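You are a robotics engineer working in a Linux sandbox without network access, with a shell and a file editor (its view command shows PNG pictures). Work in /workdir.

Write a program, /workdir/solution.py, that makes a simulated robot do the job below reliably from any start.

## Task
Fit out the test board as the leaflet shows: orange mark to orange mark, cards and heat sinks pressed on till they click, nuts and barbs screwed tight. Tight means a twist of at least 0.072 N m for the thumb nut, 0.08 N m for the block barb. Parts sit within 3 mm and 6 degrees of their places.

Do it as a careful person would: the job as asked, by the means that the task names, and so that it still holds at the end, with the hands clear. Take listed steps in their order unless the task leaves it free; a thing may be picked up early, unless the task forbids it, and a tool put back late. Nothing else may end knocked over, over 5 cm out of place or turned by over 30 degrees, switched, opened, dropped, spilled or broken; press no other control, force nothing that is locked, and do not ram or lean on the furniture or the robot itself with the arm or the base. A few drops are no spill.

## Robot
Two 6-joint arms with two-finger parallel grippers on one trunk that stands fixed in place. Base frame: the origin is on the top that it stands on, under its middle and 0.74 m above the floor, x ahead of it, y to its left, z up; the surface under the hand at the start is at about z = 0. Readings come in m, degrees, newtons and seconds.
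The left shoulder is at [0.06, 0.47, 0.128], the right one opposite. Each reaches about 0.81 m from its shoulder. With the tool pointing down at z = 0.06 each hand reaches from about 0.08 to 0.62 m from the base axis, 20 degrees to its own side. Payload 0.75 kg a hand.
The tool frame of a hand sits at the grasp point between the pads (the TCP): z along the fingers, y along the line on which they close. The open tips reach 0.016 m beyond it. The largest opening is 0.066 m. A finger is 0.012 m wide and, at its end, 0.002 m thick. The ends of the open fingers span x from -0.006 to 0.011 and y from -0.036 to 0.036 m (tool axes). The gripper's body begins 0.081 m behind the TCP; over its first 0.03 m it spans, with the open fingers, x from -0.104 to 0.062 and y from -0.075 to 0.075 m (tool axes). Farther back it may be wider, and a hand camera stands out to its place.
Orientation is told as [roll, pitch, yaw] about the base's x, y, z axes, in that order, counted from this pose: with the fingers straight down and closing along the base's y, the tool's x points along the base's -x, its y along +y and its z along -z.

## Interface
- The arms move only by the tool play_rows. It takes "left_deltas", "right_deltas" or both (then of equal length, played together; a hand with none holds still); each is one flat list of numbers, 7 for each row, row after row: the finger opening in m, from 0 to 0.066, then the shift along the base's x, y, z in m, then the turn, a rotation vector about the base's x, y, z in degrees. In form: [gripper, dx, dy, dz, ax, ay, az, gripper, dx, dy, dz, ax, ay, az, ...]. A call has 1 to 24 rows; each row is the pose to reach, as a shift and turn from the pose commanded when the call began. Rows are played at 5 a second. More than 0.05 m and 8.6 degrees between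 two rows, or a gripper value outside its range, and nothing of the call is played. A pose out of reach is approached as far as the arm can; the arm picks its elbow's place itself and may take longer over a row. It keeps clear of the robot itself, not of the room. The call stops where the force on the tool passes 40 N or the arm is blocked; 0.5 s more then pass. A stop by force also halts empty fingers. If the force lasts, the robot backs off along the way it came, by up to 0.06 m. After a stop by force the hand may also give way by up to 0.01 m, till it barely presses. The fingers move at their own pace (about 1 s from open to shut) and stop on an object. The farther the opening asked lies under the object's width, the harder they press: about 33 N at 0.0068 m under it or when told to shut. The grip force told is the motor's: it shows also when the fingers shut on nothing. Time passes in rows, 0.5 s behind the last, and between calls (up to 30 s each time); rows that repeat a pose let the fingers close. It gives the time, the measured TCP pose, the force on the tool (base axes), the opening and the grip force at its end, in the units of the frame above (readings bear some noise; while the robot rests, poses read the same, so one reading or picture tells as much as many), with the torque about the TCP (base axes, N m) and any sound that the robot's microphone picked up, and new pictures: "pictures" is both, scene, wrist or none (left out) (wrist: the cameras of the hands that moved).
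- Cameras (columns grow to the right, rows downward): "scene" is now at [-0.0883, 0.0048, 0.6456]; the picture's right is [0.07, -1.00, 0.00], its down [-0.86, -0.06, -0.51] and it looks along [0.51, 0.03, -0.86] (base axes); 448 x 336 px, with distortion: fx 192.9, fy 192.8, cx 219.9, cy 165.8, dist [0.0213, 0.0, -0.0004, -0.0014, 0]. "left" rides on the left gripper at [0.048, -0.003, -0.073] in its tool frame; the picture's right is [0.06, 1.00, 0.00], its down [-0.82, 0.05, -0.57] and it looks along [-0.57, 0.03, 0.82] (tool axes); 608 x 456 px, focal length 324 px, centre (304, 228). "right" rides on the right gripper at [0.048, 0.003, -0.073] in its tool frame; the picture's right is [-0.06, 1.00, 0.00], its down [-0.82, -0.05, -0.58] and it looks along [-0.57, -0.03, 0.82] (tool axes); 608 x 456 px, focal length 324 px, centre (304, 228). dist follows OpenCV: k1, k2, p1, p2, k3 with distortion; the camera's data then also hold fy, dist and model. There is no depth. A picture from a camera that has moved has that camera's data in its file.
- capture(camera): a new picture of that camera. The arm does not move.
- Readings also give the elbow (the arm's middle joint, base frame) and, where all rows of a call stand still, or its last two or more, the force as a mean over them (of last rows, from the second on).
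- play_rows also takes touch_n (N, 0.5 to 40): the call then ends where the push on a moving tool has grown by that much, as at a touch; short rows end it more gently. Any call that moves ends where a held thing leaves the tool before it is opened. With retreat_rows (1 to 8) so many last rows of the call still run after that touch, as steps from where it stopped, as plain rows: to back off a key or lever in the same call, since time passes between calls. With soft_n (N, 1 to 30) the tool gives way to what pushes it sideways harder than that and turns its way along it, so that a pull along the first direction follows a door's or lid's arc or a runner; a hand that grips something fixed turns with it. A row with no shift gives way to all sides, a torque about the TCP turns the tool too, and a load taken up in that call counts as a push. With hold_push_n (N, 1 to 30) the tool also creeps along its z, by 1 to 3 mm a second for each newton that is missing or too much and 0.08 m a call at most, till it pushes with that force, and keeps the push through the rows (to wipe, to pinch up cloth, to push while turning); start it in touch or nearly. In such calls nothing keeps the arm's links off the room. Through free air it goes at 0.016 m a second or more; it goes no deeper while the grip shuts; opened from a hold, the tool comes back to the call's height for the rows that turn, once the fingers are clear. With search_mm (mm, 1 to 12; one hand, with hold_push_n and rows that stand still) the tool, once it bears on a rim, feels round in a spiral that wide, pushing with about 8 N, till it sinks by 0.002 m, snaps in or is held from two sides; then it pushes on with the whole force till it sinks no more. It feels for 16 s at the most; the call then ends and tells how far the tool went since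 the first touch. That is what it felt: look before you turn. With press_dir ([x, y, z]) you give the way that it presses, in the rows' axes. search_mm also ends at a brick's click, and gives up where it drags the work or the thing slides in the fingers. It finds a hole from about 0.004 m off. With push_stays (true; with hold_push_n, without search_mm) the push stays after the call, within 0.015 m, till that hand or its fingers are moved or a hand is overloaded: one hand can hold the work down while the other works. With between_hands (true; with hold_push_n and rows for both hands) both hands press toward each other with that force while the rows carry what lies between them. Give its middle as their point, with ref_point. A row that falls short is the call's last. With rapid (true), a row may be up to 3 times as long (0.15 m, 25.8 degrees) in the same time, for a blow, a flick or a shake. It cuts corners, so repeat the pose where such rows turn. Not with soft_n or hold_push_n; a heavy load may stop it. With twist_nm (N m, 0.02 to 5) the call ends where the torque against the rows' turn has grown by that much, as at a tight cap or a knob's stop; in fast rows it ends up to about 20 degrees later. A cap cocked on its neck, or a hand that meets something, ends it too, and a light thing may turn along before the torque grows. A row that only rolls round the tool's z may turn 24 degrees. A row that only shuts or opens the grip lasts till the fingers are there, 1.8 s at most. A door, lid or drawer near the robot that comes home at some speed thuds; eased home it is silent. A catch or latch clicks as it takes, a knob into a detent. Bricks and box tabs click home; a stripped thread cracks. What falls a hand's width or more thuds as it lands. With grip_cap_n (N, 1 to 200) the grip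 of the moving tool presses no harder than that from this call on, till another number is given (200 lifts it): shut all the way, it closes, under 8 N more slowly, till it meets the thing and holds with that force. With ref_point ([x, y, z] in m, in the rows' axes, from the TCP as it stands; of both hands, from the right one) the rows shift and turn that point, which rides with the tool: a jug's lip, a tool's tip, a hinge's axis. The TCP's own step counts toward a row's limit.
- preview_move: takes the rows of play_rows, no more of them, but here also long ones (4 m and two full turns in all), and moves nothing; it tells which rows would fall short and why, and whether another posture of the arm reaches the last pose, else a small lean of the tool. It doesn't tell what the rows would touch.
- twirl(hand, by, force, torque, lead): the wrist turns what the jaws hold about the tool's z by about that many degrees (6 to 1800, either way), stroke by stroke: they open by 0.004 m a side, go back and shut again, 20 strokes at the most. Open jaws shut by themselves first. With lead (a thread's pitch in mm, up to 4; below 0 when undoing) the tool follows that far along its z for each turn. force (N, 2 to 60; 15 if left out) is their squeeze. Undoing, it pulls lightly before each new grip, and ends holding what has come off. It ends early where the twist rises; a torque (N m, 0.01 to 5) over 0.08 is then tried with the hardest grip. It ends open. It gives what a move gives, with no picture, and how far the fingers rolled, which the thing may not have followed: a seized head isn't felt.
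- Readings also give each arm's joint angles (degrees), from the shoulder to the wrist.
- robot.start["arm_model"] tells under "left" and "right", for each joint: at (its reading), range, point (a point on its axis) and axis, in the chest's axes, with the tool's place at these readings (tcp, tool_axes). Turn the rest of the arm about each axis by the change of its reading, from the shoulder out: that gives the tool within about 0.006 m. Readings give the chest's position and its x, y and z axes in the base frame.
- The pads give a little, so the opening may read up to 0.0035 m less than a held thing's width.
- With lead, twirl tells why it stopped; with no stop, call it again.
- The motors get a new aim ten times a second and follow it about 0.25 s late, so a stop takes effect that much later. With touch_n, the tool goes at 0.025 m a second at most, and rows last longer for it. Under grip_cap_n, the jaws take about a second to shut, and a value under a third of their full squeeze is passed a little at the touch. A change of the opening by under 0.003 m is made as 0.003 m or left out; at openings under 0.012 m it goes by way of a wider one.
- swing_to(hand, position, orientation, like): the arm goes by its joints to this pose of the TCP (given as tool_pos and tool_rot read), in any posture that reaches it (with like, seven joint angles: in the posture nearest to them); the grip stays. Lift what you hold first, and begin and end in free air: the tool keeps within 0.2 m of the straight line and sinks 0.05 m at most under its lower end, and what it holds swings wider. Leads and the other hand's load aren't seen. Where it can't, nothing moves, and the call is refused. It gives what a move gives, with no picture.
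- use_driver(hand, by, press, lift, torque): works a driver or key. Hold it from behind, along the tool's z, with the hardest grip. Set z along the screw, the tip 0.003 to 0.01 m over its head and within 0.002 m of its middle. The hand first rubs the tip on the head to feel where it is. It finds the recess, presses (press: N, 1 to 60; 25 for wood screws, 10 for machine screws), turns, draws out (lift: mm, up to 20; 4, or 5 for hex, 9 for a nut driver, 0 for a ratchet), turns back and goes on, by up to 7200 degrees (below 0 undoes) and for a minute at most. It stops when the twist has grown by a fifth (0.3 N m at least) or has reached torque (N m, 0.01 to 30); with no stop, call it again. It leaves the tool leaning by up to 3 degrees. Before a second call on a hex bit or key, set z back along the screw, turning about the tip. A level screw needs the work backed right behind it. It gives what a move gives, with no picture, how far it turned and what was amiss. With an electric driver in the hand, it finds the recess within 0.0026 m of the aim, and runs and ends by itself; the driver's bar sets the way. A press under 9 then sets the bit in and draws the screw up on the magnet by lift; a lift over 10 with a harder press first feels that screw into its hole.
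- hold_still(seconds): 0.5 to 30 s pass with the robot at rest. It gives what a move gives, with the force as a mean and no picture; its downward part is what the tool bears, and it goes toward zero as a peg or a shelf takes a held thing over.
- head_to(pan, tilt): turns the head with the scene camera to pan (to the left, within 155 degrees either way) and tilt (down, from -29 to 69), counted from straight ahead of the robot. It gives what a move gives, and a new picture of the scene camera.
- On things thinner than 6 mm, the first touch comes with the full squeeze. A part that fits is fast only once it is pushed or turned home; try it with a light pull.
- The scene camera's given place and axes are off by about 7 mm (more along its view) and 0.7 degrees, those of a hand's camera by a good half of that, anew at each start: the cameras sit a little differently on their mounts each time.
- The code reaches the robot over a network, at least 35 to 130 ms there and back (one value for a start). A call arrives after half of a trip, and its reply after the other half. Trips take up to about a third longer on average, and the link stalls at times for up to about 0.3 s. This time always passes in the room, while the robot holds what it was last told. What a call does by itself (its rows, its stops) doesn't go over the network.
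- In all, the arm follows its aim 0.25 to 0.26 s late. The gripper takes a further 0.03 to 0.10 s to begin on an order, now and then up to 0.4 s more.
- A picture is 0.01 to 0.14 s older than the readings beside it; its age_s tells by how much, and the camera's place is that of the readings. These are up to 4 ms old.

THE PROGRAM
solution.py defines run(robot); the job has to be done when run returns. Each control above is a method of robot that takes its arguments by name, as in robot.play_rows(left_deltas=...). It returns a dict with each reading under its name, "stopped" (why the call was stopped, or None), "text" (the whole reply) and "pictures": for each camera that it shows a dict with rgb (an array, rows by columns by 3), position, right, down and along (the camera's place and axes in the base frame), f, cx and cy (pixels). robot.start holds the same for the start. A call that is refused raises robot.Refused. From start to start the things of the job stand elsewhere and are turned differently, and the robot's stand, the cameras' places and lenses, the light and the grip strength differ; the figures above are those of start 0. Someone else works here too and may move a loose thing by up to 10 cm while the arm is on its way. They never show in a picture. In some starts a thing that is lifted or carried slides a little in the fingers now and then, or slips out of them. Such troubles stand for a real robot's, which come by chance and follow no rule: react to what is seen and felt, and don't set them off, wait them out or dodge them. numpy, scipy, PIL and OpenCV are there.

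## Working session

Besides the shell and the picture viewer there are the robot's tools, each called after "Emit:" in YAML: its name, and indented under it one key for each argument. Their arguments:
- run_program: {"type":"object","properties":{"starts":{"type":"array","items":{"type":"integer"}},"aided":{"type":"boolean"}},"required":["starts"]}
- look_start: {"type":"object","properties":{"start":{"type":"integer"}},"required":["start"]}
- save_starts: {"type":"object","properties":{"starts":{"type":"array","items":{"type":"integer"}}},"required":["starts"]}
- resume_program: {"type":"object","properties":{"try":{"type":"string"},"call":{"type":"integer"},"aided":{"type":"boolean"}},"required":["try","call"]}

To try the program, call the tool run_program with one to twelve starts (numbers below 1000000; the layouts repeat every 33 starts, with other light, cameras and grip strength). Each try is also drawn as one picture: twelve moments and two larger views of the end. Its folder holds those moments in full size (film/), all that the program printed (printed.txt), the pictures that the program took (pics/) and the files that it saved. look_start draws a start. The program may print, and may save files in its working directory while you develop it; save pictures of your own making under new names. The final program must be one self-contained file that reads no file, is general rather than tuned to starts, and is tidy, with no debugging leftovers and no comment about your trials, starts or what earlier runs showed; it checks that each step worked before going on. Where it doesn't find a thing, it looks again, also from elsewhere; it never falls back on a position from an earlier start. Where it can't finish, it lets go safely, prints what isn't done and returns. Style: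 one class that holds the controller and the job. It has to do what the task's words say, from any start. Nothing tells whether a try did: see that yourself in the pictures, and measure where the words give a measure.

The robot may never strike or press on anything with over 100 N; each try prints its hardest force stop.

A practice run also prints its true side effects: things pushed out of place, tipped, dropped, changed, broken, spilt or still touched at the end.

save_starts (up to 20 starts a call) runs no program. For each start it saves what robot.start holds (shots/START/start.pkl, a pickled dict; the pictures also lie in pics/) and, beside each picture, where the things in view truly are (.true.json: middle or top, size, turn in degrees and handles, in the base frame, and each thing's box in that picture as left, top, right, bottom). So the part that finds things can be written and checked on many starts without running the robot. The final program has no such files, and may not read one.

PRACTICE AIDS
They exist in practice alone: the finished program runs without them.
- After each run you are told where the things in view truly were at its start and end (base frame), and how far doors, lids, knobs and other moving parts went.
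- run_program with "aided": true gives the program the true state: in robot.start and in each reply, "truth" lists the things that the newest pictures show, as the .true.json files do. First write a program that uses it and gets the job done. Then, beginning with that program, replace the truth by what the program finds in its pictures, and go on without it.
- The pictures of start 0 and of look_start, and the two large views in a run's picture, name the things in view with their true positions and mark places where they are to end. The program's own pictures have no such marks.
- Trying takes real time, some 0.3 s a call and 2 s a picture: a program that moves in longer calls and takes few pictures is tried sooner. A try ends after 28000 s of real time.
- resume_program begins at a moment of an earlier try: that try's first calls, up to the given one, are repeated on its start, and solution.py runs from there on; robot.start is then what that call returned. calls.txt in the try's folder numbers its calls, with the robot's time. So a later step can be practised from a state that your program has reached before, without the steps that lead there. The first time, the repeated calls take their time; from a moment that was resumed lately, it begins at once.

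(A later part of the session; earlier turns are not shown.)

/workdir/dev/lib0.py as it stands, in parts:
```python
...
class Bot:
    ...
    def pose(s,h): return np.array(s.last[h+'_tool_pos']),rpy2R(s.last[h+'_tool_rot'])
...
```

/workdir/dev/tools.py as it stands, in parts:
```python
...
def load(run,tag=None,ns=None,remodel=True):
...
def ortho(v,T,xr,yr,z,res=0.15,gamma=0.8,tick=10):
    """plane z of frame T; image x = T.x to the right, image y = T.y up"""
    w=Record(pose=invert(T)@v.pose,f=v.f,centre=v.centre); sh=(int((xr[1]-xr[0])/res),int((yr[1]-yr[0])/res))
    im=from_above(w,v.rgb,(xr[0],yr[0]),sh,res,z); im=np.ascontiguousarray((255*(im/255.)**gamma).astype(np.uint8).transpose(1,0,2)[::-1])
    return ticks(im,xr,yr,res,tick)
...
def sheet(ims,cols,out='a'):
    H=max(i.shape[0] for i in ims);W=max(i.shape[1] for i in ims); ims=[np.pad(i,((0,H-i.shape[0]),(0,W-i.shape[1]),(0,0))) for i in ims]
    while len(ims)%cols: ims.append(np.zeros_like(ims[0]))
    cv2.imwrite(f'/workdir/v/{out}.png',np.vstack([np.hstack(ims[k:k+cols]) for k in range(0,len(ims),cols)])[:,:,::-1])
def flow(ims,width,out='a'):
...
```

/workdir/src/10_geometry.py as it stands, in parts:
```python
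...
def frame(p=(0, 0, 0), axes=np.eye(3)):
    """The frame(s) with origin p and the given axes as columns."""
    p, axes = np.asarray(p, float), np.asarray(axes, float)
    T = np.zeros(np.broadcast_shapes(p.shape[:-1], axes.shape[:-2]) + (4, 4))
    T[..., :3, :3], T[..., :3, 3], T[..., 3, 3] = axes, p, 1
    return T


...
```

```bash
cd /workdir && cat src/60_robot.py dev/x_base.py dev/tools.py solution.py dev/build.py; head -c 600 src/20_pads.py; cat src/00*.py
```

```text
# ------------------------------------------------------------------------------------ the job

class Job:
    """The controller of both arms and the job that they do."""

    def __init__(self, robot):
        self.robot, self.reply = robot, robot.start
        self.random = np.random.default_rng(0)
        self.arms = [Record(name=name, shoulder=frame(place), errors=np.zeros(23), doubt=np.diag(ARM_SPREAD ** 2),
                            sightings=[], lag=np.zeros(6), opening=66.0, load=None, stray=np.zeros(6))
                     for name, place in SHOULDERS.items()]
        self.base = np.eye(4)
        self.read(robot.start)

    # -------------------------------------------------------------------------- readings and rows

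    def call(self, control, **arguments):
        self.reply = getattr(self.robot, control)(**arguments)
        self.read(self.reply)
        return self.reply

    def read(self, reply):
        for arm in self.arms:
            if f'{arm.name}_tool_pos' in reply:
                axes = Rotation.from_euler('xyz', reply[f'{arm.name}_tool_rot'], degrees=True).as_matrix()
                place = 1000 * np.array(reply[f'{arm.name}_tool_pos']) - SHOULDERS[arm.name]
                arm.q = inverse(frame(place, axes) @ DOWN)
                arm.width = 1000 * reply[f'{arm.name}_grip_width']
                arm.squeeze = reply[f'{arm.name}_gripper_force']
                arm.force = np.array(reply[f'{arm.name}_force'])

    def tool(self, arm):
        return true_tool(arm, arm.q)

    def play(self, arm, rows, opening=None, **options):
        """Plays rows of joint readings to reach. Each joint is led by the dead band of its friction."""
        arm.opening = arm.opening if opening is None else float(np.clip(opening, 0, 66))
        start, lag, anchor, aims = arm.q, arm.lag, arm.q, []
        led = np.zeros(6, bool)
        for q in rows:
            moving = np.abs(q - anchor) > 0.04 * DEG
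            lag, anchor = np.where(moving, np.sign(q - anchor) * DEAD_BAND, lag), np.where(moving, q, anchor)
            led |= moving
            aims.append(q + lag)
        steps = gap(forward(np.array(aims)), forward(start + arm.lag))
        deltas = np.c_[np.full(len(aims), arm.opening / 1000), steps[:, :3] / 1000, steps[:, 3:] / DEG]
        reply = self.call('play_rows', **{f'{arm.name}_deltas': deltas.ravel().tolist()}, pictures='none', **options)
        short = bool(reply['stopped']) or 'out of reach' in reply['text']
        arm.lag = np.where(led, lag, np.clip(lag + start - arm.q, -DEAD_BAND, DEAD_BAND))
        if short or 'hold_push_n' in options:
            arm.lag = np.zeros(6)
        return not short

    def follow(self, arm, way, speed=60.0, opening=None, rest=0, **options):
        """Moves along a way of joint readings at up to speed mm a row, easing off at its end."""
        way = np.vstack([arm.q, way])
        tools = forward(way)
        steps = gap(tools[1:], tools[:-1])
        cost = np.maximum(length(steps[:, :3]) / speed, length(steps[:, 3:]) / (min(speed / 3.5, 19) * DEG))
        clock = np.r_[0, np.cumsum(cost + 1e-9)]
        times = np.linspace(0, clock[-1], int(np.ceil(clock[-1] + 0.3)) + 1)[1:]
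        if clock[-1] * speed > 40:
            times = np.r_[times[:-1] * (1 - 0.2 / len(times)), clock[-1] - 0.2 * times[0], clock[-1]]
        rows = np.stack([np.interp(np.r_[times, [clock[-1]] * rest], clock, joint) for joint in way.T], -1)
        if speed > 20:
            options['rapid'] = True
        return all(self.play(arm, part, opening, **options) for part in np.array_split(rows, -(-len(rows) // 24)))

    def straight_way(self, arm, start, goal):
        step = gap(goal, start)
        count = int(max(length(step[:3]) / 6, length(step[3:]) / (4 * DEG))) + 2
        return joints_for(arm, nudged(start, np.linspace(0, 1, count)[1:, None] * step))

    def arc_way(self, start, goal):
        a, b = to_cylinder(start), to_cylinder(goal)
        count = int(np.max(np.abs(b - a) / (1.5 * DEG, 12, 12, 4 * DEG, 4 * DEG, 6 * DEG))) + 2
        return from_cylinder(np.linspace(a, b, count)[1:])

    def slide(self, arm, goal, speed=20.0, **options):
        """Takes the tool straight to the goal."""
        return self.follow(arm, self.straight_way(arm, self.tool(arm), goal), speed, **options)

    def set_fingers(self, arm, opening, **options):
        return self.play(arm, [arm.q], opening, **options)

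    # -------------------------------------------------------------------------- pictures

    def shoot(self, camera):
        picture = self.call('capture', camera=camera)['pictures'][camera]
        pose = facing(picture['along'], picture['down'], 1000 * np.array(picture['position']))
        return Record(rgb=np.ascontiguousarray(picture['rgb'], np.uint8), pose=pose, f=picture['f'], arm=None,
                      centre=np.array([picture['cx'], picture['cy']]) - 0.5)

    def look(self, arm):
        """A picture of the hand's camera. Where it shows the board, the arm's model learns from it."""
        view = self.shoot(arm.name)
        view.arm, view.width = arm, arm.width
        view.q = inverse(frame(-np.array(SHOULDERS[arm.name])) @ view.pose @ invert(MOUNTS[arm.name]))
        view.pose, slope = camera_model(arm, view.q)
        spread = np.sqrt(np.diag(slope @ arm.doubt @ slope.T))
        slack = float(np.clip(np.ceil(3 * (length(spread[:2]) + 250 * length(spread[3:]))), 7, 60))
        pixels, depth = project(view, np.c_[PADS, np.full(len(PADS), BOARD_TOP)])
        seen = ((pixels > 0) & (pixels < view.rgb.shape[1::-1])).all(1) & (depth < 380)
        found = locate_by_pads(view, slack) if seen.sum() > 25 else None
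        view.on_board = found is not None
        if found:
            weight = np.linalg.inv(found[1] + np.diag(np.r_[[0.15] * 3, [0.03 * DEG] * 3] ** 2))
            arm.sightings.append((view.q, found[0], weight))
            refit_arm(arm)
            view.pose = camera_model(arm, view.q)[0]
            own, model = np.linalg.inv(found[1]), np.diag(np.r_[[0.3] * 3, [0.06 * DEG] * 3] ** -2.0)
            view.pose = nudged(view.pose, np.linalg.solve(own + model, own @ gap(found[0], view.pose)))
        view.tool = view.pose @ invert(mount_frame(arm))
        return view

    def find_board(self):
        """Sets the world frame roughly, by the green board in the scene camera's picture."""
        for pan in (0, 20, -20):
            self.call('head_to', pan=pan, tilt=58)
            view = self.shoot('scene')
            top = from_above(view, view.rgb, (50, -350), (110, 190), 4, BOARD_TOP)
            green = cv2.morphologyEx(is_green(top).astype(np.uint8), cv2.MORPH_OPEN, np.ones((2, 2)))
            green = cv2.morphologyEx(green, cv2.MORPH_CLOSE, np.ones((7, 7)))
            share = cv2.blur(green.astype(np.float32), (61, 57), borderType=cv2.BORDER_CONSTANT)
            if share.max() > 0.35:
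                middle = np.argwhere(share > 0.97 * share.max()).mean(0) * 4 + (50, -350)
                self.base = frame((31 - middle[0], -middle[1], 0))
                for arm in self.arms:
                    arm.shoulder = self.base @ frame(SHOULDERS[arm.name])
                return True
        return False

    def camera_at(self, arm, spot, direction, roll, distance, row=120):
        """Tool frames that show the spots in the picture's free upper part, seen along the directions."""
        ray = mount_frame(arm)[:3, :3] @ unit((0, row - 228, 324))
        sight = facing(direction, about(Z, roll)[..., :3, 1], spot - np.asarray(distance)[..., None] * unit(direction))
        return sight @ invert(facing(ray, Y, mount_frame(arm)[:3, 3]))

    def calibrate(self, arm):
        """Looks at the board from the places that tell most about the arm's errors."""
        n, draw = 900, self.random.uniform
        spots = np.c_[draw(-20, 70, n), draw(-70, 70, n), np.full(n, BOARD_TOP)]
        tools = self.camera_at(arm, spots, np.c_[draw(-0.8, 0.8, (n, 2)), -np.ones(n)], draw(-np.pi, np.pi, n),
                               draw(215, 290, n))
        q = joints_for(arm, tools)
        q = q[within_range(arm, q, 4 * DEG) & self.is_free(arm, tools, margin=35)][:150]
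        slopes = np.array([camera_model(arm, row)[1] for row in q]) / np.r_[[0.3] * 3, [0.06 * DEG] * 3][:, None]
        for _ in range(16):
            gain = np.linalg.slogdet(np.eye(6) + slopes @ arm.doubt @ slopes.transpose(0, 2, 1))[1]
            best = np.argmax(gain - 0.5 * np.abs(q - arm.q).max(1))
            self.travel(arm, q[best], rest=1)
            self.look(arm)
            q, slopes = np.delete(q, best, 0), np.delete(slopes, best, 0)
            if len(arm.sightings) >= 8:
                return True
        return False

    def park(self, arm):
        side = 1 if arm.name == 'left' else -1
        return self.travel(arm, inverse(frame((215, -30 * side, 70)) @ DOWN))
import sys,time,pickle,os; sys.path.insert(0,'/workdir/dev')
from job import *
np.set_printoptions(precision=2,suppress=True,linewidth=190)
class Logged(Job):
    def __init__(s,robot):
        sys.stdout=open('out.txt','w',buffering=1); os.makedirs('w',exist_ok=True)
        s.n=0; s.tag=''; s.things={}; s.moves=[]; s.t0=time.time(); super().__init__(robot); s.note(robot.start)
    def note(s,r):
        s.truth=r.get('truth') or []
        for t in s.truth:
            c=np.array(t['centre'])*1000
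            for k in list(s.things):
                if k[0]==t['name'] and length(c-k[1:])<5: del s.things[k]
            s.things[(t['name'],*c)]=t
    def call(s,control,**a):
        r=super().call(control,**a); s.n+=1; s.note(r)
        extra=[l for l in r['text'].split('\n') if l and not l.startswith(('t:','left_','right_','chest','head pan','left joints','right joints','truth'))]
        if control not in('capture','head_to') and extra: print(' ',s.n,control,r.get('t'),'|'.join(extra)[:400])
        return r
    def play(s,arm,rows,opening=None,**o):
        q0,l0=arm.q,arm.lag; ok=super().play(arm,rows,opening,**o); s.moves.append((s.n,arm.name,q0,l0,np.array(rows),arm.q,arm.lag,arm.force,ok,o)); return ok
    def look(s,arm):
        v=super().look(arm); cv2.imwrite('w/%03d.png'%s.n,v.rgb[:,:,::-1])
        pickle.dump(dict(n=s.n,tag=s.tag,arm=arm.name,q=v.q,pose=v.pose,tool=v.tool,width=v.width,f=v.f,on_board=v.on_board,truth=s.truth),open('w/%03d.pkl'%s.n,'wb'))
        return v
    def save(s):
        pickle.dump(dict(arms=[{k:v for k,v in vars(a).items() if k!='load'} for a in s.arms],base=s.base,moves=s.moves,things=s.things),open('state.pkl','wb'))
        print('done',s.n,'calls',time.time()-s.t0,'s real',time.process_time(),'s cpu')
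import sys,time,pickle,os,glob; sys.path.insert(0,'/workdir/dev')
from job import *
np.set_printoptions(precision=2,suppress=True,linewidth=190)
def load(run,tag=None,ns=None,remodel=True):
    d=glob.glob(f'/workdir/runs/{run}')[0]; st=pickle.load(open(d+'/state.pkl','rb')); arms={a['name']:Record(**a) for a in st['arms']}; V=[]
    for a in arms.values():
        if len(a.errors)==22: a.errors=np.insert(a.errors,16,0); refit_arm(a)
    for f in sorted(glob.glob(d+'/w/*.pkl')):
        m=pickle.load(open(f,'rb'))
        if tag is not None and m['tag'] not in ([tag] if isinstance(tag,str) else tag): continue
        if ns is not None and m['n'] not in ns: continue
        v=Record(**m); v.rgb=cv2.imread(f[:-3]+'png')[:,:,::-1].copy(); v.centre=np.array([303.5,227.5]); v.arm=arms[m['arm']]; v.run=run
        if remodel and not v.on_board: v.pose=camera_model(v.arm,v.q)[0]; v.tool=v.pose@invert(mount_frame(v.arm))
        V.append(v)
    return V,Record(**st)
def vis(model,T,v,others=()):
    E=model.edges; eye=(invert(T)@v.pose)[:3,3]; d=unit(eye-E[:,:3]); a,b=(d*E[:,6:9]).sum(1),(d*E[:,9:12]).sum(1)
    k=np.nonzero(np.where(E[:,12]>0,a*b<0,np.maximum(a,b)>0.1))[0]
    return k[~hidden_by(model,eye,E[k,:3])]
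def crop(v,items,centre,half,size=380,gamma=0.8,upright=True):
    """virtual camera aimed at centre, showing +-half mm, z up; items=[(model,T)]"""
    c=np.array(centre,float); d=c-v.pose[:3,3]; P=facing(d,-Z if abs(unit(d)[2])<0.97 else -X,v.pose[:3,3]); f=size/2/half*length(d)
    w=Record(pose=P,f=f,centre=np.array([size/2,size/2])); K=lambda u:np.array([[u.f,0,u.centre[0]],[0,u.f,u.centre[1]],[0,0,1]])
    im=cv2.warpPerspective(v.rgb,K(v)@v.pose[:3,:3].T@P[:3,:3]@np.linalg.inv(K(w)),(size,size),flags=cv2.INTER_CUBIC|cv2.WARP_INVERSE_MAP)
    im=(255*(im/255.)**gamma).astype(np.uint8)
    for m,T,*col in items:
        k=vis(m,T,v)
        for p in project(w,carry(T,m.edges[k,:3]))[0]:
            if np.abs(p).max()<1e4: cv2.circle(im,(int(p[0]*4),int(p[1]*4)),4,col[0] if col else (255,0,255),-1,cv2.LINE_AA,2)
    cv2.putText(im,str(getattr(v,'n','')),(2,12),0,0.4,(255,255,0),1); return im
def ortho(v,T,xr,yr,z,res=0.15,gamma=0.8,tick=10):
    """plane z of frame T; image x = T.x to the right, image y = T.y up"""
    w=Record(pose=invert(T)@v.pose,f=v.f,centre=v.centre); sh=(int((xr[1]-xr[0])/res),int((yr[1]-yr[0])/res))
    im=from_above(w,v.rgb,(xr[0],yr[0]),sh,res,z); im=np.ascontiguousarray((255*(im/255.)**gamma).astype(np.uint8).transpose(1,0,2)[::-1])
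    return ticks(im,xr,yr,res,tick)
def ticks(im,xr,yr,res,tick):
    for x in np.arange(np.ceil(xr[0]/tick)*tick,xr[1],tick):
        for y in np.arange(np.ceil(yr[0]/tick)*tick,yr[1],tick):
            p=(int((x-xr[0])/res),int(im.shape[0]-1-(y-yr[0])/res)); cv2.drawMarker(im,p,(255,0,255) if x==0 or y==0 else (0,255,255),cv2.MARKER_CROSS,5,1)
            if y-tick<yr[0]: cv2.putText(im,'%d'%x,(p[0]-8,im.shape[0]-3),0,0.33,(255,0,0),1)
            if x-tick<xr[0]: cv2.putText(im,'%d'%y,(0,p[1]+3),0,0.33,(255,0,0),1)
    return im
def sheet(ims,cols,out='a'):
    H=max(i.shape[0] for i in ims);W=max(i.shape[1] for i in ims); ims=[np.pad(i,((0,H-i.shape[0]),(0,W-i.shape[1]),(0,0))) for i in ims]
    while len(ims)%cols: ims.append(np.zeros_like(ims[0]))
    cv2.imwrite(f'/workdir/v/{out}.png',np.vstack([np.hstack(ims[k:k+cols]) for k in range(0,len(ims),cols)])[:,:,::-1])
def flow(ims,width,out='a'):
    rows=[[]]
    for i in ims:
        if rows[-1] and sum(j.shape[1] for j in rows[-1])+i.shape[1]>width: rows.append([])
        rows[-1].append(i)
    R=[]
    for r in rows:
        H=max(i.shape[0] for i in r); a=np.hstack([np.pad(i,((0,H-i.shape[0]),(0,0),(0,0))) for i in r]); R.append(np.pad(a,((0,0),(0,max(0,width-a.shape[1])),(0,0))))
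    cv2.imwrite(f'/workdir/v/{out}.png',np.vstack(R)[:,:,::-1])
def thing(st,name,near=None):
    c=[(carry(st.base,np.array([k[1:]]))[0],t) for k,t in st.things.items() if k[0]==name]
    return min(c,key=lambda c:length(c[0]-near)) if near is not None else c[0]
def aim(V):
    """point where the views' aim rays meet"""
    A=np.zeros((3,3));b=np.zeros(3)
    for v in V: r=v.pose[:3,:3]@unit((0,110-228,324)); M=np.eye(3)-np.outer(r,r); A+=M; b+=M@v.pose[:3,3]
    return np.linalg.solve(A,b)
def share(model,T,V,blockers=(),w=0.6):
    a=b=0
    for v in V:
        P,px,n,s=edges_in_view(model,T,v,blockers(v) if callable(blockers) else blockers)
        if len(P):
            o,st=edge_profiles(v,px,n,3); a+=s@(st*np.exp(-0.5*(o/w)**2)).max(1); b+=s.sum()
    return a/max(b,1)
def fingermask(v):
    return []
def dims(make,P,sets,free=None,rounds=3,span=1.2,doubt=None,step=1.5,blockers=()):
    """sets=[[T,views]]; coordinate search on the edge share"""
    P=dict(P)
    for r in range(rounds):
        m=build(make(Record(**P)),step)
        if doubt is not None:
            for s in sets: s[0]=fit_edges([(m,v,blockers(v) if callable(blockers) else blockers) for v in s[1]],s[0],doubt,reaches=(6,3,2) if r==0 else (2,2))[0]
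        for k in (free or P):
            xs=P[k]+np.linspace(-1,1,7)*span*0.55**r
            sc=[np.mean([share(m,s[0],s[1],blockers,0.9 if r==0 else 0.6) for s in sets]) for m in (build(make(Record(**{**P,k:x})),step) for x in xs)]
            i=int(np.argmax(sc)); x=xs[i]
            if 0<i<6: x+=(xs[1]-xs[0])*(sc[i+1]-sc[i-1])/(4*sc[i]-2*sc[i+1]-2*sc[i-1]+1e-12)
            P[k]=round(float(x),2)
    m=build(make(Record(**P)),step); print(P,'share',[round(share(m,s[0],s[1],blockers),2) for s in sets]); return P,m
import sys; sys.path.insert(0,'/workdir/dev')
from x_base import *
PTS=np.vstack([grid([-6,11],[-36,36],[16]),grid([-104,62],[-75,0,75],[-81]),grid([75],[-20,20],[-60]),grid([-30,25],[-55,55],[-40])])
class X(Logged):
    def is_free(s,arm,tools,margin=0,low=62):
        P=carry(invert(s.base)@tools,PTS); x,y,z=np.moveaxis(P,-1,0)
        return ((z>low+margin)&(z>(x-470)*1.4+margin)&((length(np.stack([x+20,y],-1))>110+margin))&(y<700)&((y>-430)|(z>120))&((x>130)|(np.abs(y)<340)|(z>300))).all(-1)
    def travel(s,arm,q,**o):
        a,b=s.tool(arm),true_tool(arm,q); way=[]; q0=arm.q
        if a[2,3]<110: w=s.straight_way(arm,a,raised(a,110-a[2,3])); w=w[within_range(arm,w,-3*DEG)]; way+=list(w); q0=way[-1] if way else q0
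        if b[2,3]<110:
            w=s.straight_way(arm,b,raised(b,110-b[2,3])); w=w[within_range(arm,w,-3*DEG)][::-1]; w=np.vstack([w,q])
        else: w=q[None]
        return s.follow(arm,np.vstack(way+[s.arc_way(q0,w[0]),w]),**o)
    def close(s,arm,spot,k,dist,low,tilt=1.0,rows=(110,)):
        n=1500; d=s.random.uniform; D=unit(np.c_[d(-tilt,tilt,(n,2)),-np.ones(n)])
        T=s.camera_at(arm,np.array(spot,float),D,d(-np.pi,np.pi,n),d(dist,dist*1.15,n),row=rows[0]); q=joints_for(arm,T)
        ok=within_range(arm,q,3*DEG)&s.is_free(arm,T,low=low); q,D=q[ok],D[ok]
        if len(q)<5: return False
        pick=[np.argmin(D[:,2])]
        while len(pick)<k: pick.append(np.argmax(np.min(length(D[:,None]-D[pick]),1)-0.08*np.abs(q[:,5]-q[pick[-1],5])))
        for i in sorted(pick,key=lambda i:q[i,5]*(1 if arm.q[5]<0 else -1)): s.travel(arm,q[i],rest=1); s.look(arm)
        return True
def run(robot):
    j=X(robot); L,R=j.arms
    try:
        for a in j.arms: j.park(a)
        print(j.find_board(),j.base[:3,3]); 
        for a in j.arms:
            j.tag='cal'; print(j.calibrate(a),j.n,a.errors[:10]/DEG,a.errors[10:13],a.errors[16:19]); j.park(a)
            j.tag='fingers'
            j.travel(a,joints_for(a,j.base@frame((300,400 if a is L else -330,200))@about(Z,np.pi)@DOWN))
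            for w in (66,54,42,30,18,66): j.set_fingers(a,w); j.set_fingers(a,w); j.look(a)
            j.park(a)
        off=np.mean([a.errors[10:13] for a in j.arms],0); j.base=frame(off*(1,1,0))@j.base; print('base',j.base[:3,3])
        mode=int(os.getcwd().split('start')[-1])
        if mode==0:
            for name,p in dict(socket=(0,0,16),stud=(44,40,35),post=(93,85,20),narrow=(-69,0,18),slot=(138,10,22),mem_near=(-68,88,22),mem_far=(72,88,22),rack_near=(-75,230,25),rack_far=(55,230,25),holder=(123,257,15)).items():
                j.tag=name; print(name,j.close(L,p,5,140 if name!='holder' else 190,62),j.n)
            j.park(L)
            for name,p in dict(tray=(0,-240,10),post2=(94,-48,20),neigh=(0,-430,10)).items():
                j.tag=name; print(name,j.close(R,p,4,170 if name=='post2' else 250,62),j.n)
        else:
            if mode==33:
                j.tag='gripper'
                for roll in (0,90,180,-90):
                    T=frame((0,-40,130))@about(Z,(roll+60)*DEG)@DOWN; q=joints_for(R,T)
                    if not within_range(R,q,-6*DEG): print('no',roll,q/DEG); continue
                    j.travel(R,q)
                    Tl=j.camera_at(L,np.array([0,-40,190.]),np.array([0,-1,-0.15]),-np.pi/2,np.array(260.),row=170)
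                    if Tl[2,0]>0: pass
                    ql=joints_for(L,Tl); print(ql/DEG)
                    if within_range(L,ql): j.travel(L,ql,rest=1)
                    for w in (66,15):
                        j.set_fingers(R,w); j.set_fingers(R,w); j.look(L); pickle.dump((j.tool(R),R.width),open('w/%03d.other'%j.n,'wb'))
                j.park(L); j.set_fingers(R,66); j.park(R)
            done=set()
            for key,t in sorted(j.things.items(),key=lambda k:k[0][2]):
                kind=(t['name'],t['tilt']>45)
                if kind in done or t['name']=='memory stick': continue
                p=carry(j.base,np.array([key[1:]]))[0]; a=L if key[2]>0 else R
                if a is L and R.q[0]>0.3: j.park(R)
                j.tag=t['name']; ok=j.close(a,p,6,125 if max(t['size'])<0.08 else 165,32 if abs(p[1])>130 and not 140<p[1]<330 else 55,tilt=1.3); print(kind,ok,j.n)
                if ok: done.add(kind)
    finally: j.save()
import glob,sys
src=''.join(open(f).read() for f in sorted(glob.glob('/workdir/src/[0-9]*.py')))
open('/workdir/dev/job.py','w').write(src)
print(len(src.split('\n')),'lines')


# ------------------------------------------------------------------------------------ the board

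BOARD_TOP = 14.0
# x, y of the solder pads in the board's print; the cameras find their place by them.
PADS = np.array("""
-78.6 -101.6 -79.5 -98.2 -79.5 -95.7 -76.0 -26.1 -79.7 7.8 -77.5 16.7 -78.3 56.0 -76.0 63.9 -76.6 66.3 -73.6 -88.4
-72.1 -72.2 -72.1 -69.4 -73.3 -56.9 -65.2 -45.3 -65.2 -39.4 -66.2 -32.0 -72.8 64.1 -71.0 68.3 -59.7 -95.8 -62.7
-89.3 -58.6 -72.8 -55.9 -72.8 -64.2 -61.6 -55.4 -55.9 -63.0 -26.5 -56.5 -22.3 -59.5 -15.2 -56.3 8.6 -52.0 -90.5
-46.2 -60.0 -51.4 -45.2 -48.8 -40.5 -4cat: 'src/00*.py': No such file or directory
```

```bash
cd /workdir && cat dev/m4.py dev/m5.py dev/m3.py; ls shots/0 shots/0/pics; cat shots/0/pics/*scene.true.json | head -c 5000
```

```text
from tools import *
def lines(P,w):
    out=[box(1,1,(-300,-299),seen=False)]
    for s in (-1,1):
        S=np.array([1,s,1]); o=np.array([0,s*w/2,0])
        for a,b in [((P.x1,P.t,P.z),(P.xa,P.ya,-15)),((P.x1,P.y0,P.z),(P.x0,P.y0,P.z)),((P.x0,P.y0,P.z),(P.xc,P.yc,-30))]:
            out.append(mark(np.array([a,b])*S+o,unit((48,0,-73))))
    return out
sets=[]
for run in ('011_start0','011_start33','011_start4'):
  V,st=load(run,'fingers')
  for a in ('left','right'):
    W=[v for v in V if v.arm.name==a][:4]; M=mount_frame(W[0].arm)
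    for v in W: v.pose=M
    sets.append([np.eye(4),W])
P=dict(x1=8.6,t=1.6,z=16,xa=15.5,ya=14.4,x0=-1,y0=0,xc=-12,yc=1.5)
def score(P,w):
    ms={}
    return np.mean([share(ms.setdefault(round(v.width,1),None) or ms.__setitem__(round(v.width,1),build(lines(Record(**P),v.width),2)) or ms[round(v.width,1)],T,[v],w=w) for T,W in sets for v in W])
for r,(span,w) in enumerate([(3,2),(1.5,1.5),(1,1),(0.6,0.8),(0.4,0.6),(0.3,0.6),(0.2,0.5),(0.2,0.5)]):
    for k in P:
        if k=='z': continue
        xs=P[k]+np.linspace(-1,1,7)*span*(1 if k in('xa','ya','xc','yc') else 0.4); P[k]=round(float(xs[np.argmax([score({**P,k:x},w) for x in xs])]),2)
    if r:
        for s in sets: s[0]=fit_edges([(build(lines(Record(**P),v.width),2),v,()) for v in s[1]],s[0],doubt_of((0.3,0.3,1),(0.1,0.1,1)),np.eye(4),(6,3,2))[0]
        G=np.array([gap(s[0],np.eye(4)) for s in sets]); m=G.mean(0)
        for k,i in dict(x1=0,x0=0,xa=0,xc=0).items(): P[k]=round(float(P[k]+m[i]),2)
        for s in sets: s[0]=nudged(s[0],-m*[1,0,0,0,0,0])
    print(P,round(score(P,w),3))
print(np.c_[G[:,:3],G[:,3:]/DEG])
sheet([crop(v,[(build(lines(Record(**P),v.width),2),T)],(3,0,5),45,600,0.6) for T,W in sets[::2] for v in W[:3:2]],3)
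from tools import *
V,st=load('011_start0'); V=[v for v in V if v.on_board and v.arm.name=='left']
def med(V,T,xr,yr,z,res,k=9):
    c=carry(T,np.array([[np.mean(xr),np.mean(yr),z]]))[0]; A=[]
    for v in sorted(V,key=lambda v:length(c-v.pose[:3,3])/max(0.05,abs(unit(c-v.pose[:3,3])@T[:3,2]))**2):
        px,d=project(v,carry(T,grid(xr,yr,[z])))
        if (px>0).all() and (px[:,0]<608).all() and (px[:,1]<190).all(): A.append(ortho(v,T,xr,yr,z,res,0.6,tick=1000))
        if len(A)==k: break
    return ticks(np.median(A,0).astype(np.uint8),xr,yr,res,5 if res<0.13 else 10)
I=np.eye(4); side=lambda y:frame((0,y,0),np.array([X,Z,-Y]).T); front=lambda x:frame((x,0,0),np.array([Y,Z,X]).T)
ims=[med(V,I,(-31,31),(-27,27),18,0.12,1),med(V,I,(125,150),(-40,65),23,0.2,1),med(V,I,(-80,-50),(65,110),24,0.12,1),med(V,I,(55,85),(65,110),24,0.12,1),med(V,I,(80,110),(0,95),15,0.2,5),med(V,I,(-82,-56),(-40,40),15,0.2,5)]
for n in (90,96,136,142,122,84):
    v=[v for v in V if v.n==n][0]; print(n,v.pose[:3,3])
G={v.n:v for v in V}
def face(n,c,half,zr,axis=None,res=0.1):
    v=G[n]; d=unit((v.pose[:3,3]-np.r_[c,0])*(1,1,0)) if axis is None else axis
    return ortho(v,frame(np.r_[c,0],np.array([np.cross(Z,d),Z,d]).T),(-half,half),zr,0,res,0.6,5)
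ims+=[face(90,(44,40),10,(8,62)),face(96,(44,40),10,(8,62)),face(106,(94,86),10,(8,35)),face(136,(-66,72),20,(8,42),-Y),face(142,(66,72),20,(8,42),-Y),face(122,(132,11),56,(8,40),-X,0.12)]
flow(ims,1800)
from tools import *
V,st=load('011_start33','gripper'); ims=[]
for v in V:
    T,w=pickle.load(open('/workdir/runs/011_start33/w/%03d.other'%v.n,'rb')); e=(invert(T)@v.pose)[:3,3]; print(v.n,w,e)
    if w<60 and v.n!=86: continue
    if abs(e[1])>abs(e[0]):
        s=np.sign(e[1]); ims.append(ortho(v,T@frame(axes=np.array([X,Z,-Y]).T),(-125,90),(-150,25),-s*w/2,0.25,0.4))
    else: ims.append(ortho(v,T@frame(axes=np.array([Y,Z,X]).T),(-110,110),(-150,25),0,0.25,0.4))
sheet(ims,2)
shots/0:
pics
start.pkl

shots/0/pics:
000_left.json
000_left.png
000_left.true.json
000_right.json
000_right.png
000_right.true.json
000_scene.json
000_scene.png
000_scene.true.json
{"time_s": 0.0, "things": [{"name": "processor", "centre": [0.243, -0.183, 0.016], "size": [0.038, 0.045, 0.004], "yaw": 0.0, "tilt": 0, "foot_top_z": [0.014, 0.018], "box": [268, 176, 281, 186]}, {"name": "water block", "centre": [0.416, -0.236, 0.014], "size": [0.094, 0.102, 0.028], "yaw": -174.0, "tilt": 0, "foot_top_z": [0.0, 0.028], "box": [269, 137, 298, 155]}, {"name": "mounting spring", "centre": [0.43, -0.151, 0.009], "size": [0.012, 0.012, 0.018], "yaw": -143.0, "tilt": 0, "foot_top_z": [0.0, 0.018]}, {"name": "narrow heat sink", "centre": [0.298, 0.428, 0.007], "size": [0.069, 0.014, 0.02], "yaw": 167.0, "tilt": 90, "foot_top_z": [0.0, 0.014], "box": [112, 154, 125, 168]}, {"name": "long heat sink", "centre": [0.055, 0.15, 0.007], "size": [0.091, 0.022, 0.013], "yaw": 35.0, "tilt": 0, "foot_top_z": [0.0, 0.013], "box": [169, 215, 185, 240]}, {"name": "square heat sink", "centre": [0.487, 0.466, 0.008], "size":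 [0.053, 0.032, 0.015], "yaw": -48.0, "tilt": 0, "foot_top_z": [0.0, 0.015], "box": [119, 119, 131, 129]}, {"name": "thumb nut", "centre": [0.193, 0.047, 0.008], "size": [0.018, 0.018, 0.016], "yaw": 87.0, "tilt": 90, "foot_top_z": [-0.003, 0.02], "box": [209, 188, 214, 193]}, {"name": "thumb nut", "centre": [0.136, -0.098, 0.008], "size": [0.018, 0.018, 0.016], "yaw": 3.0, "tilt": 0, "foot_top_z": [0.0, 0.016], "box": [249, 205, 255, 210]}, {"name": "thumb nut", "centre": [0.068, -0.311, 0.008], "size": [0.018, 0.018, 0.016], "yaw": -9.0, "tilt": 0, "foot_top_z": [0.0, 0.016], "box": [315, 228, 322, 235]}, {"name": "thumb nut", "centre": [0.069, -0.225, 0.008], "size": [0.018, 0.018, 0.016], "yaw": 89.0, "tilt": 0, "foot_top_z": [0.0, 0.016], "box": [289, 227, 295, 233]}, {"name": "block barb", "centre": [0.317, -0.274, 0.014], "size": [0.02, 0.02, 0.029], "yaw": -47.0, "tilt": 90, "foot_top_z": [0.004, 0.024], "box": [293, 163, 300, 169]}, {"name": "block barb", "centre": [0.564, -0.176, 0.01], "size": [0.02, 0.02, 0.029], "yaw": 1.0, "tilt": 90, "foot_top_z": [0.0, 0.02], "box": [265, 116, 269, 122]}, {"name": "memory stick", "centre": [0.295, 0.308, 0.022], "size": [0.007, 0.133, 0.036], "yaw": -90.0, "tilt": 0, "foot_top_z": [0.004, 0.04], "box": [140, 145, 152, 176]}, {"name": "memory stick", "centre": [0.295, 0.276, 0.022], "size": [0.007, 0.133, 0.036], "yaw": -90.0, "tilt": 0, "foot_top_z": [0.004, 0.04], "box": [149, 145, 161, 177]}, {"name": "memory stick", "centre": [0.295, 0.244, 0.022], "size": [0.007, 0.133, 0.036], "yaw": 90.0, "tilt": 0, "foot_top_z": [0.004, 0.04], "box": [158, 146, 168, 177]}, {"name": "memory stick", "centre": [0.295, 0.212, 0.022], "size": [0.007, 0.133, 0.036], "yaw": -90.0, "tilt": 0, "foot_top_z": [0.004, 0.04], "box": [166, 146,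 176, 178]}]}
```

View /workdir/start0/pics/000_scene.png

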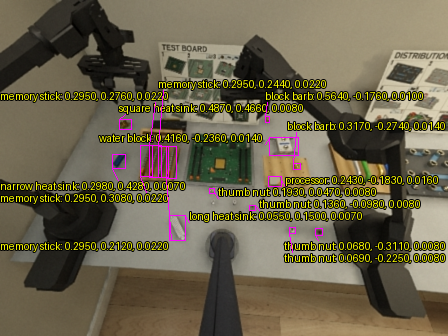

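```bash
cd /workdir/dev && cat > m6.py <<'E'
from tools import *
V,st=load('011_start0',['rack_near','rack_far','holder','tray','neigh'])
for v in V: print(v.n,v.tag,v.pose[:3,3],v.on_board)
sheet([(255*(v.rgb[:300]/255.)**0.7).astype(np.uint8) for v in V if v.tag in('rack_near','rack_far','holder')],3,'a')
sheet([(255*(v.rgb[:340]/255.)**0.7).astype(np.uint8) for v in V if v.tag in('tray','neigh')],3,'b')
E
python3 m6.py
```

```text
150 rack_near [-163.45  279.03  141.62] False
152 rack_near [-76.14 221.63 168.14] False
154 rack_near [-116.62  125.31  133.35] False
156 rack_near [ 35.02 254.35 142.73] False
158 rack_near [ 16.94 165.22 127.93] False
160 rack_far [146.13 152.09 112.82] False
162 rack_far [ 56.99 227.3  188.46] False
164 rack_far [-33.15 142.4  119.93] False
166 rack_far [-42.3  266.93 125.97] False
168 rack_far [135.91 320.66 115.26] False
170 holder [ 13.19 366.99 132.67] False
172 holder [128.71 256.3  216.07] True
174 holder [  0.84 148.69 142.43] False
176 holder [206.28 382.91 162.8 ] False
178 holder [201.19 152.28 163.15] False
181 tray [-141.69 -392.75  173.31] False
183 tray [   1.62 -227.49  266.01] True
185 tray [ 130.5  -397.71  163.85] False
187 tray [  9.62 -55.44 198.73] True
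197 neigh [   2.44 -435.84  311.  ] False
199 neigh [ 133.88 -255.26  186.51] False
201 neigh [ -52.4 -605.4  211.4] False
203 neigh [ 148.32 -585.58  165.44] False
```

View /workdir/v/a.png

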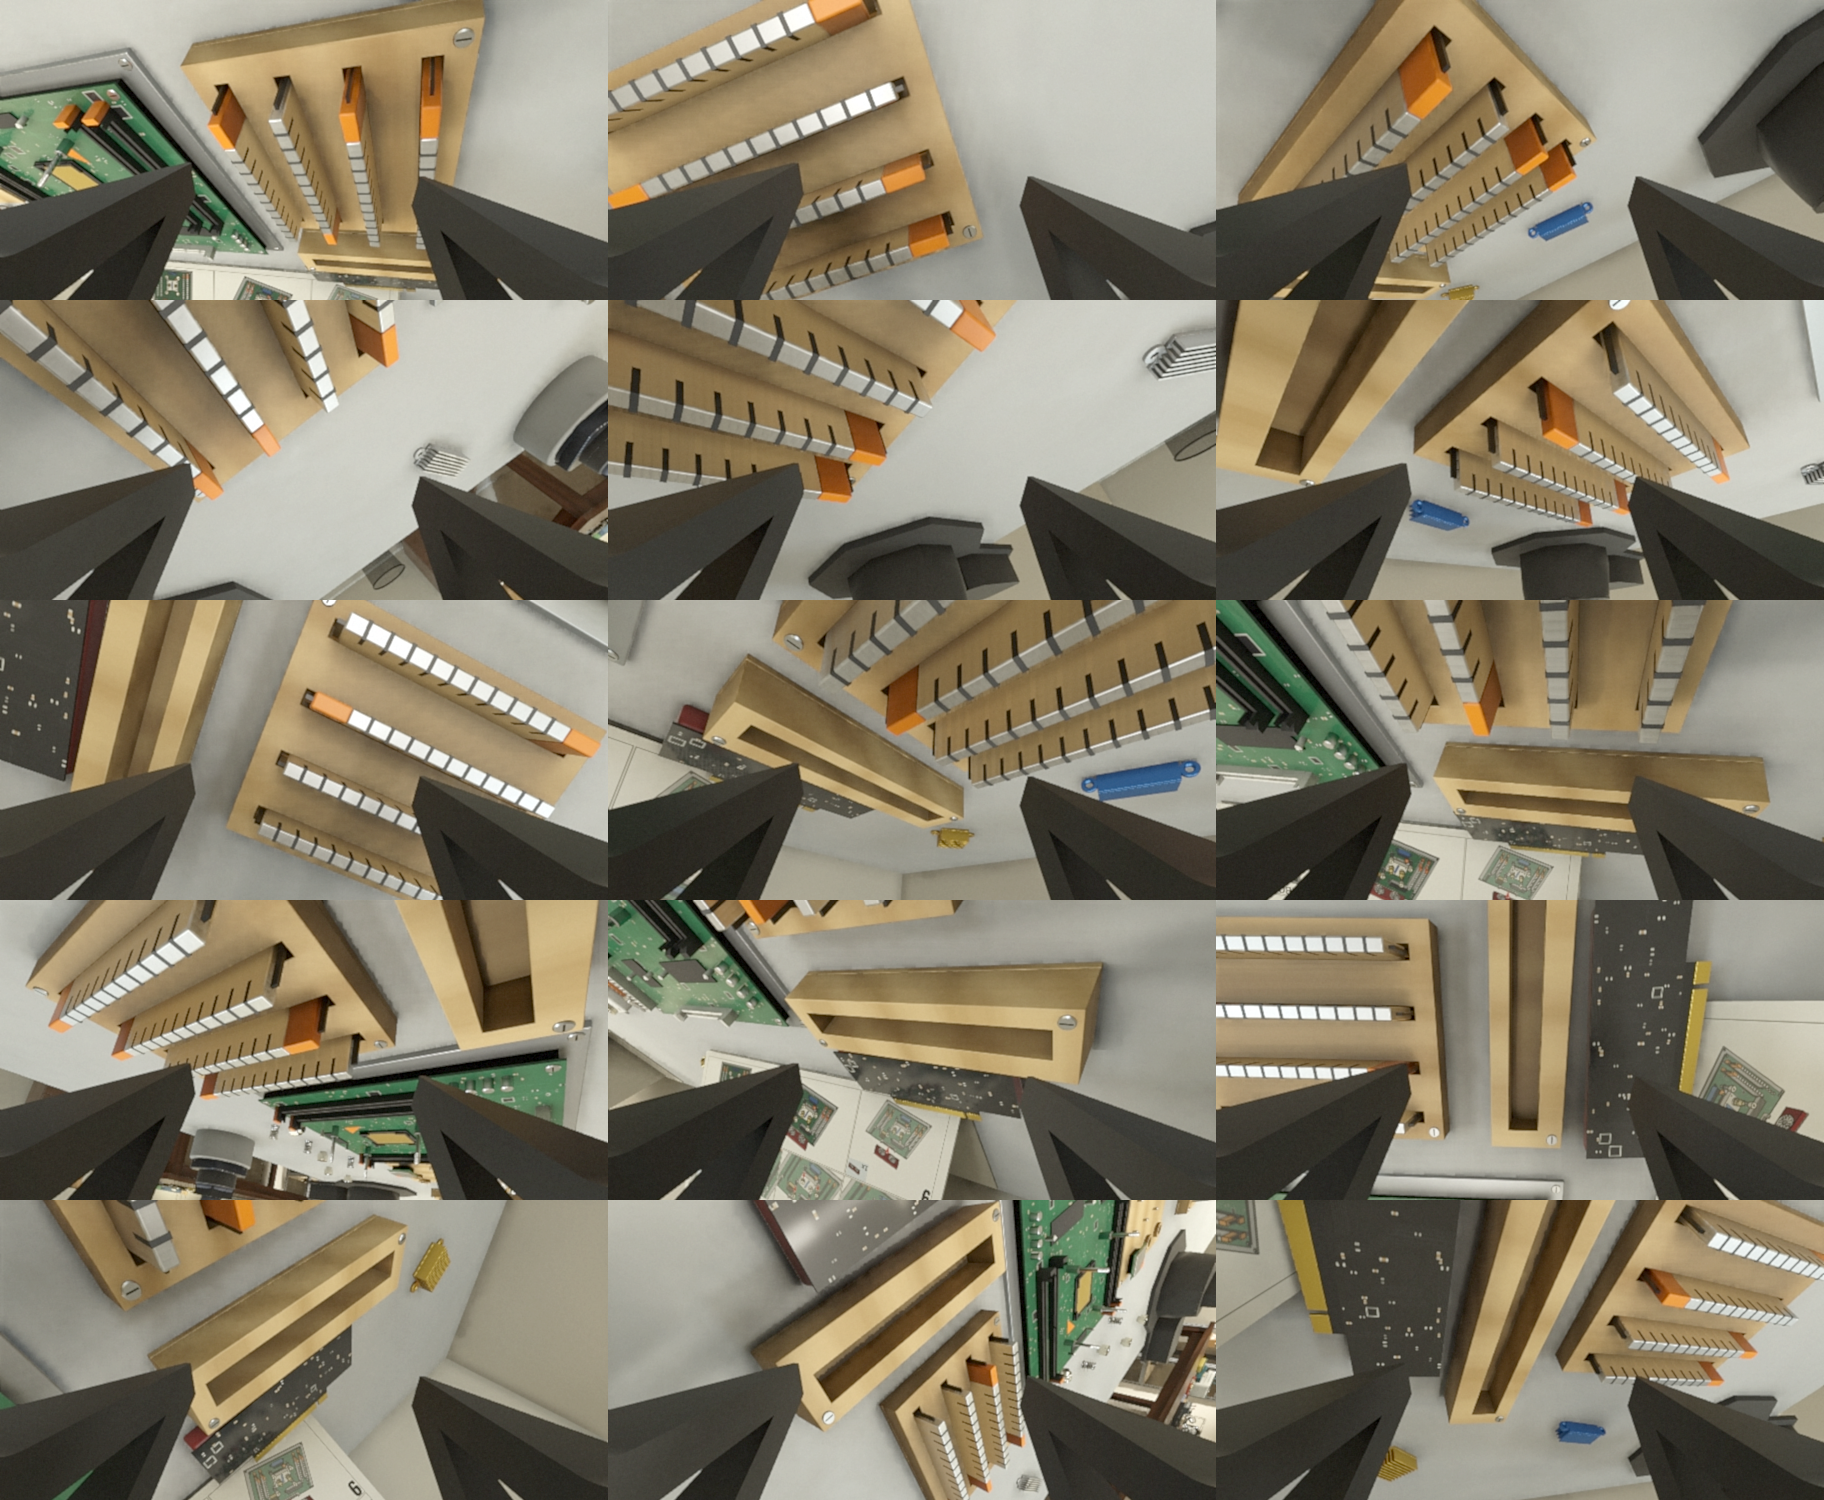

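View /workdir/v/b.png

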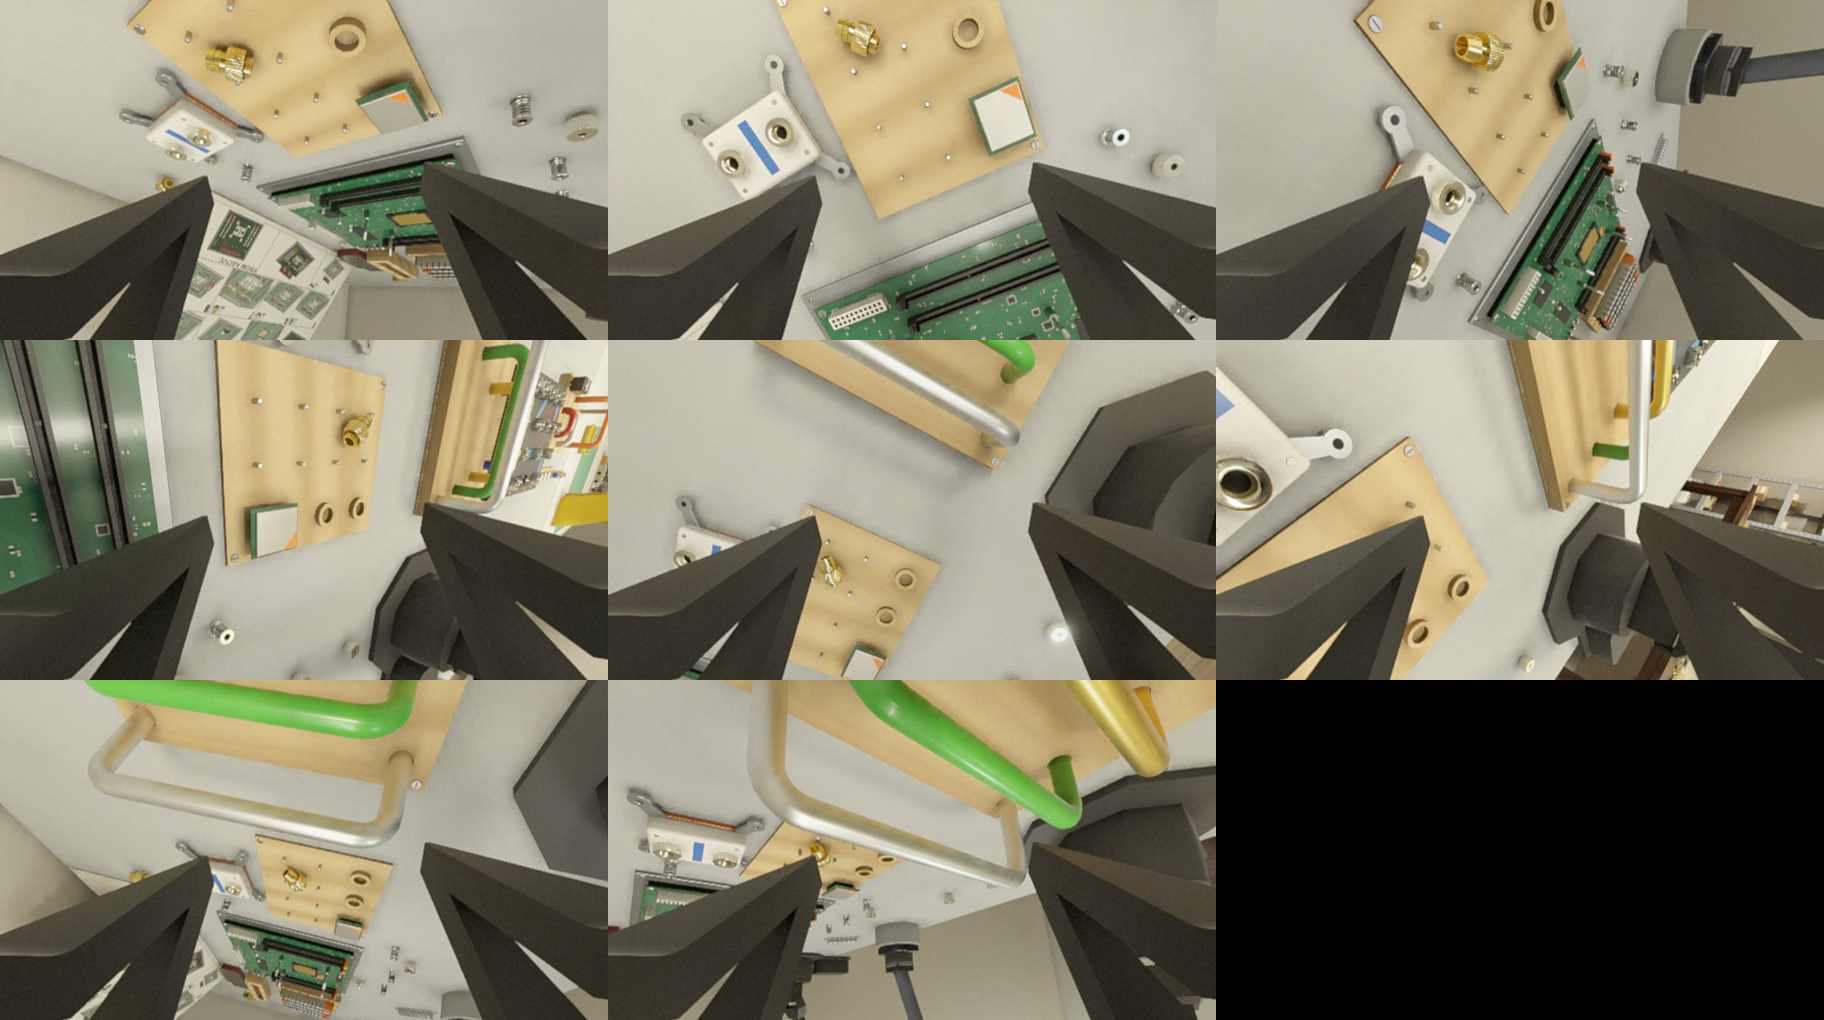

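```bash
cd /workdir/dev && cat > m7.py <<'E'
from tools import *
V,st=load('011_start0'); G={v.n:v for v in V}; I=np.eye(4)
side=lambda y:frame((0,y,0),np.array([X,Z,-Y]).T); front=lambda x:frame((x,0,0),np.array([Y,Z,X]).T)
ims=[ortho(G[162],I,(-100,160),(150,360),18,0.35,0.7),ortho(G[162],I,(-100,160),(150,360),40,0.35,0.7),ortho(G[172],I,(60,160),(150,360),28,0.35,0.7),
 ortho(G[183],I,(-110,90),(-360,-160),4,0.35,0.7),
 ortho(G[164],side(182.5),(-20,90),(0,50),0,0.15,0.7),ortho(G[154],side(182.5),(-100,0),(0,50),0,0.15,0.7),ortho(G[170],front(103),(160,350),(-5,50),0,0.25,0.7)]
flow(ims,1800)
E
python3 m7.py
```

```text
(no output)
```

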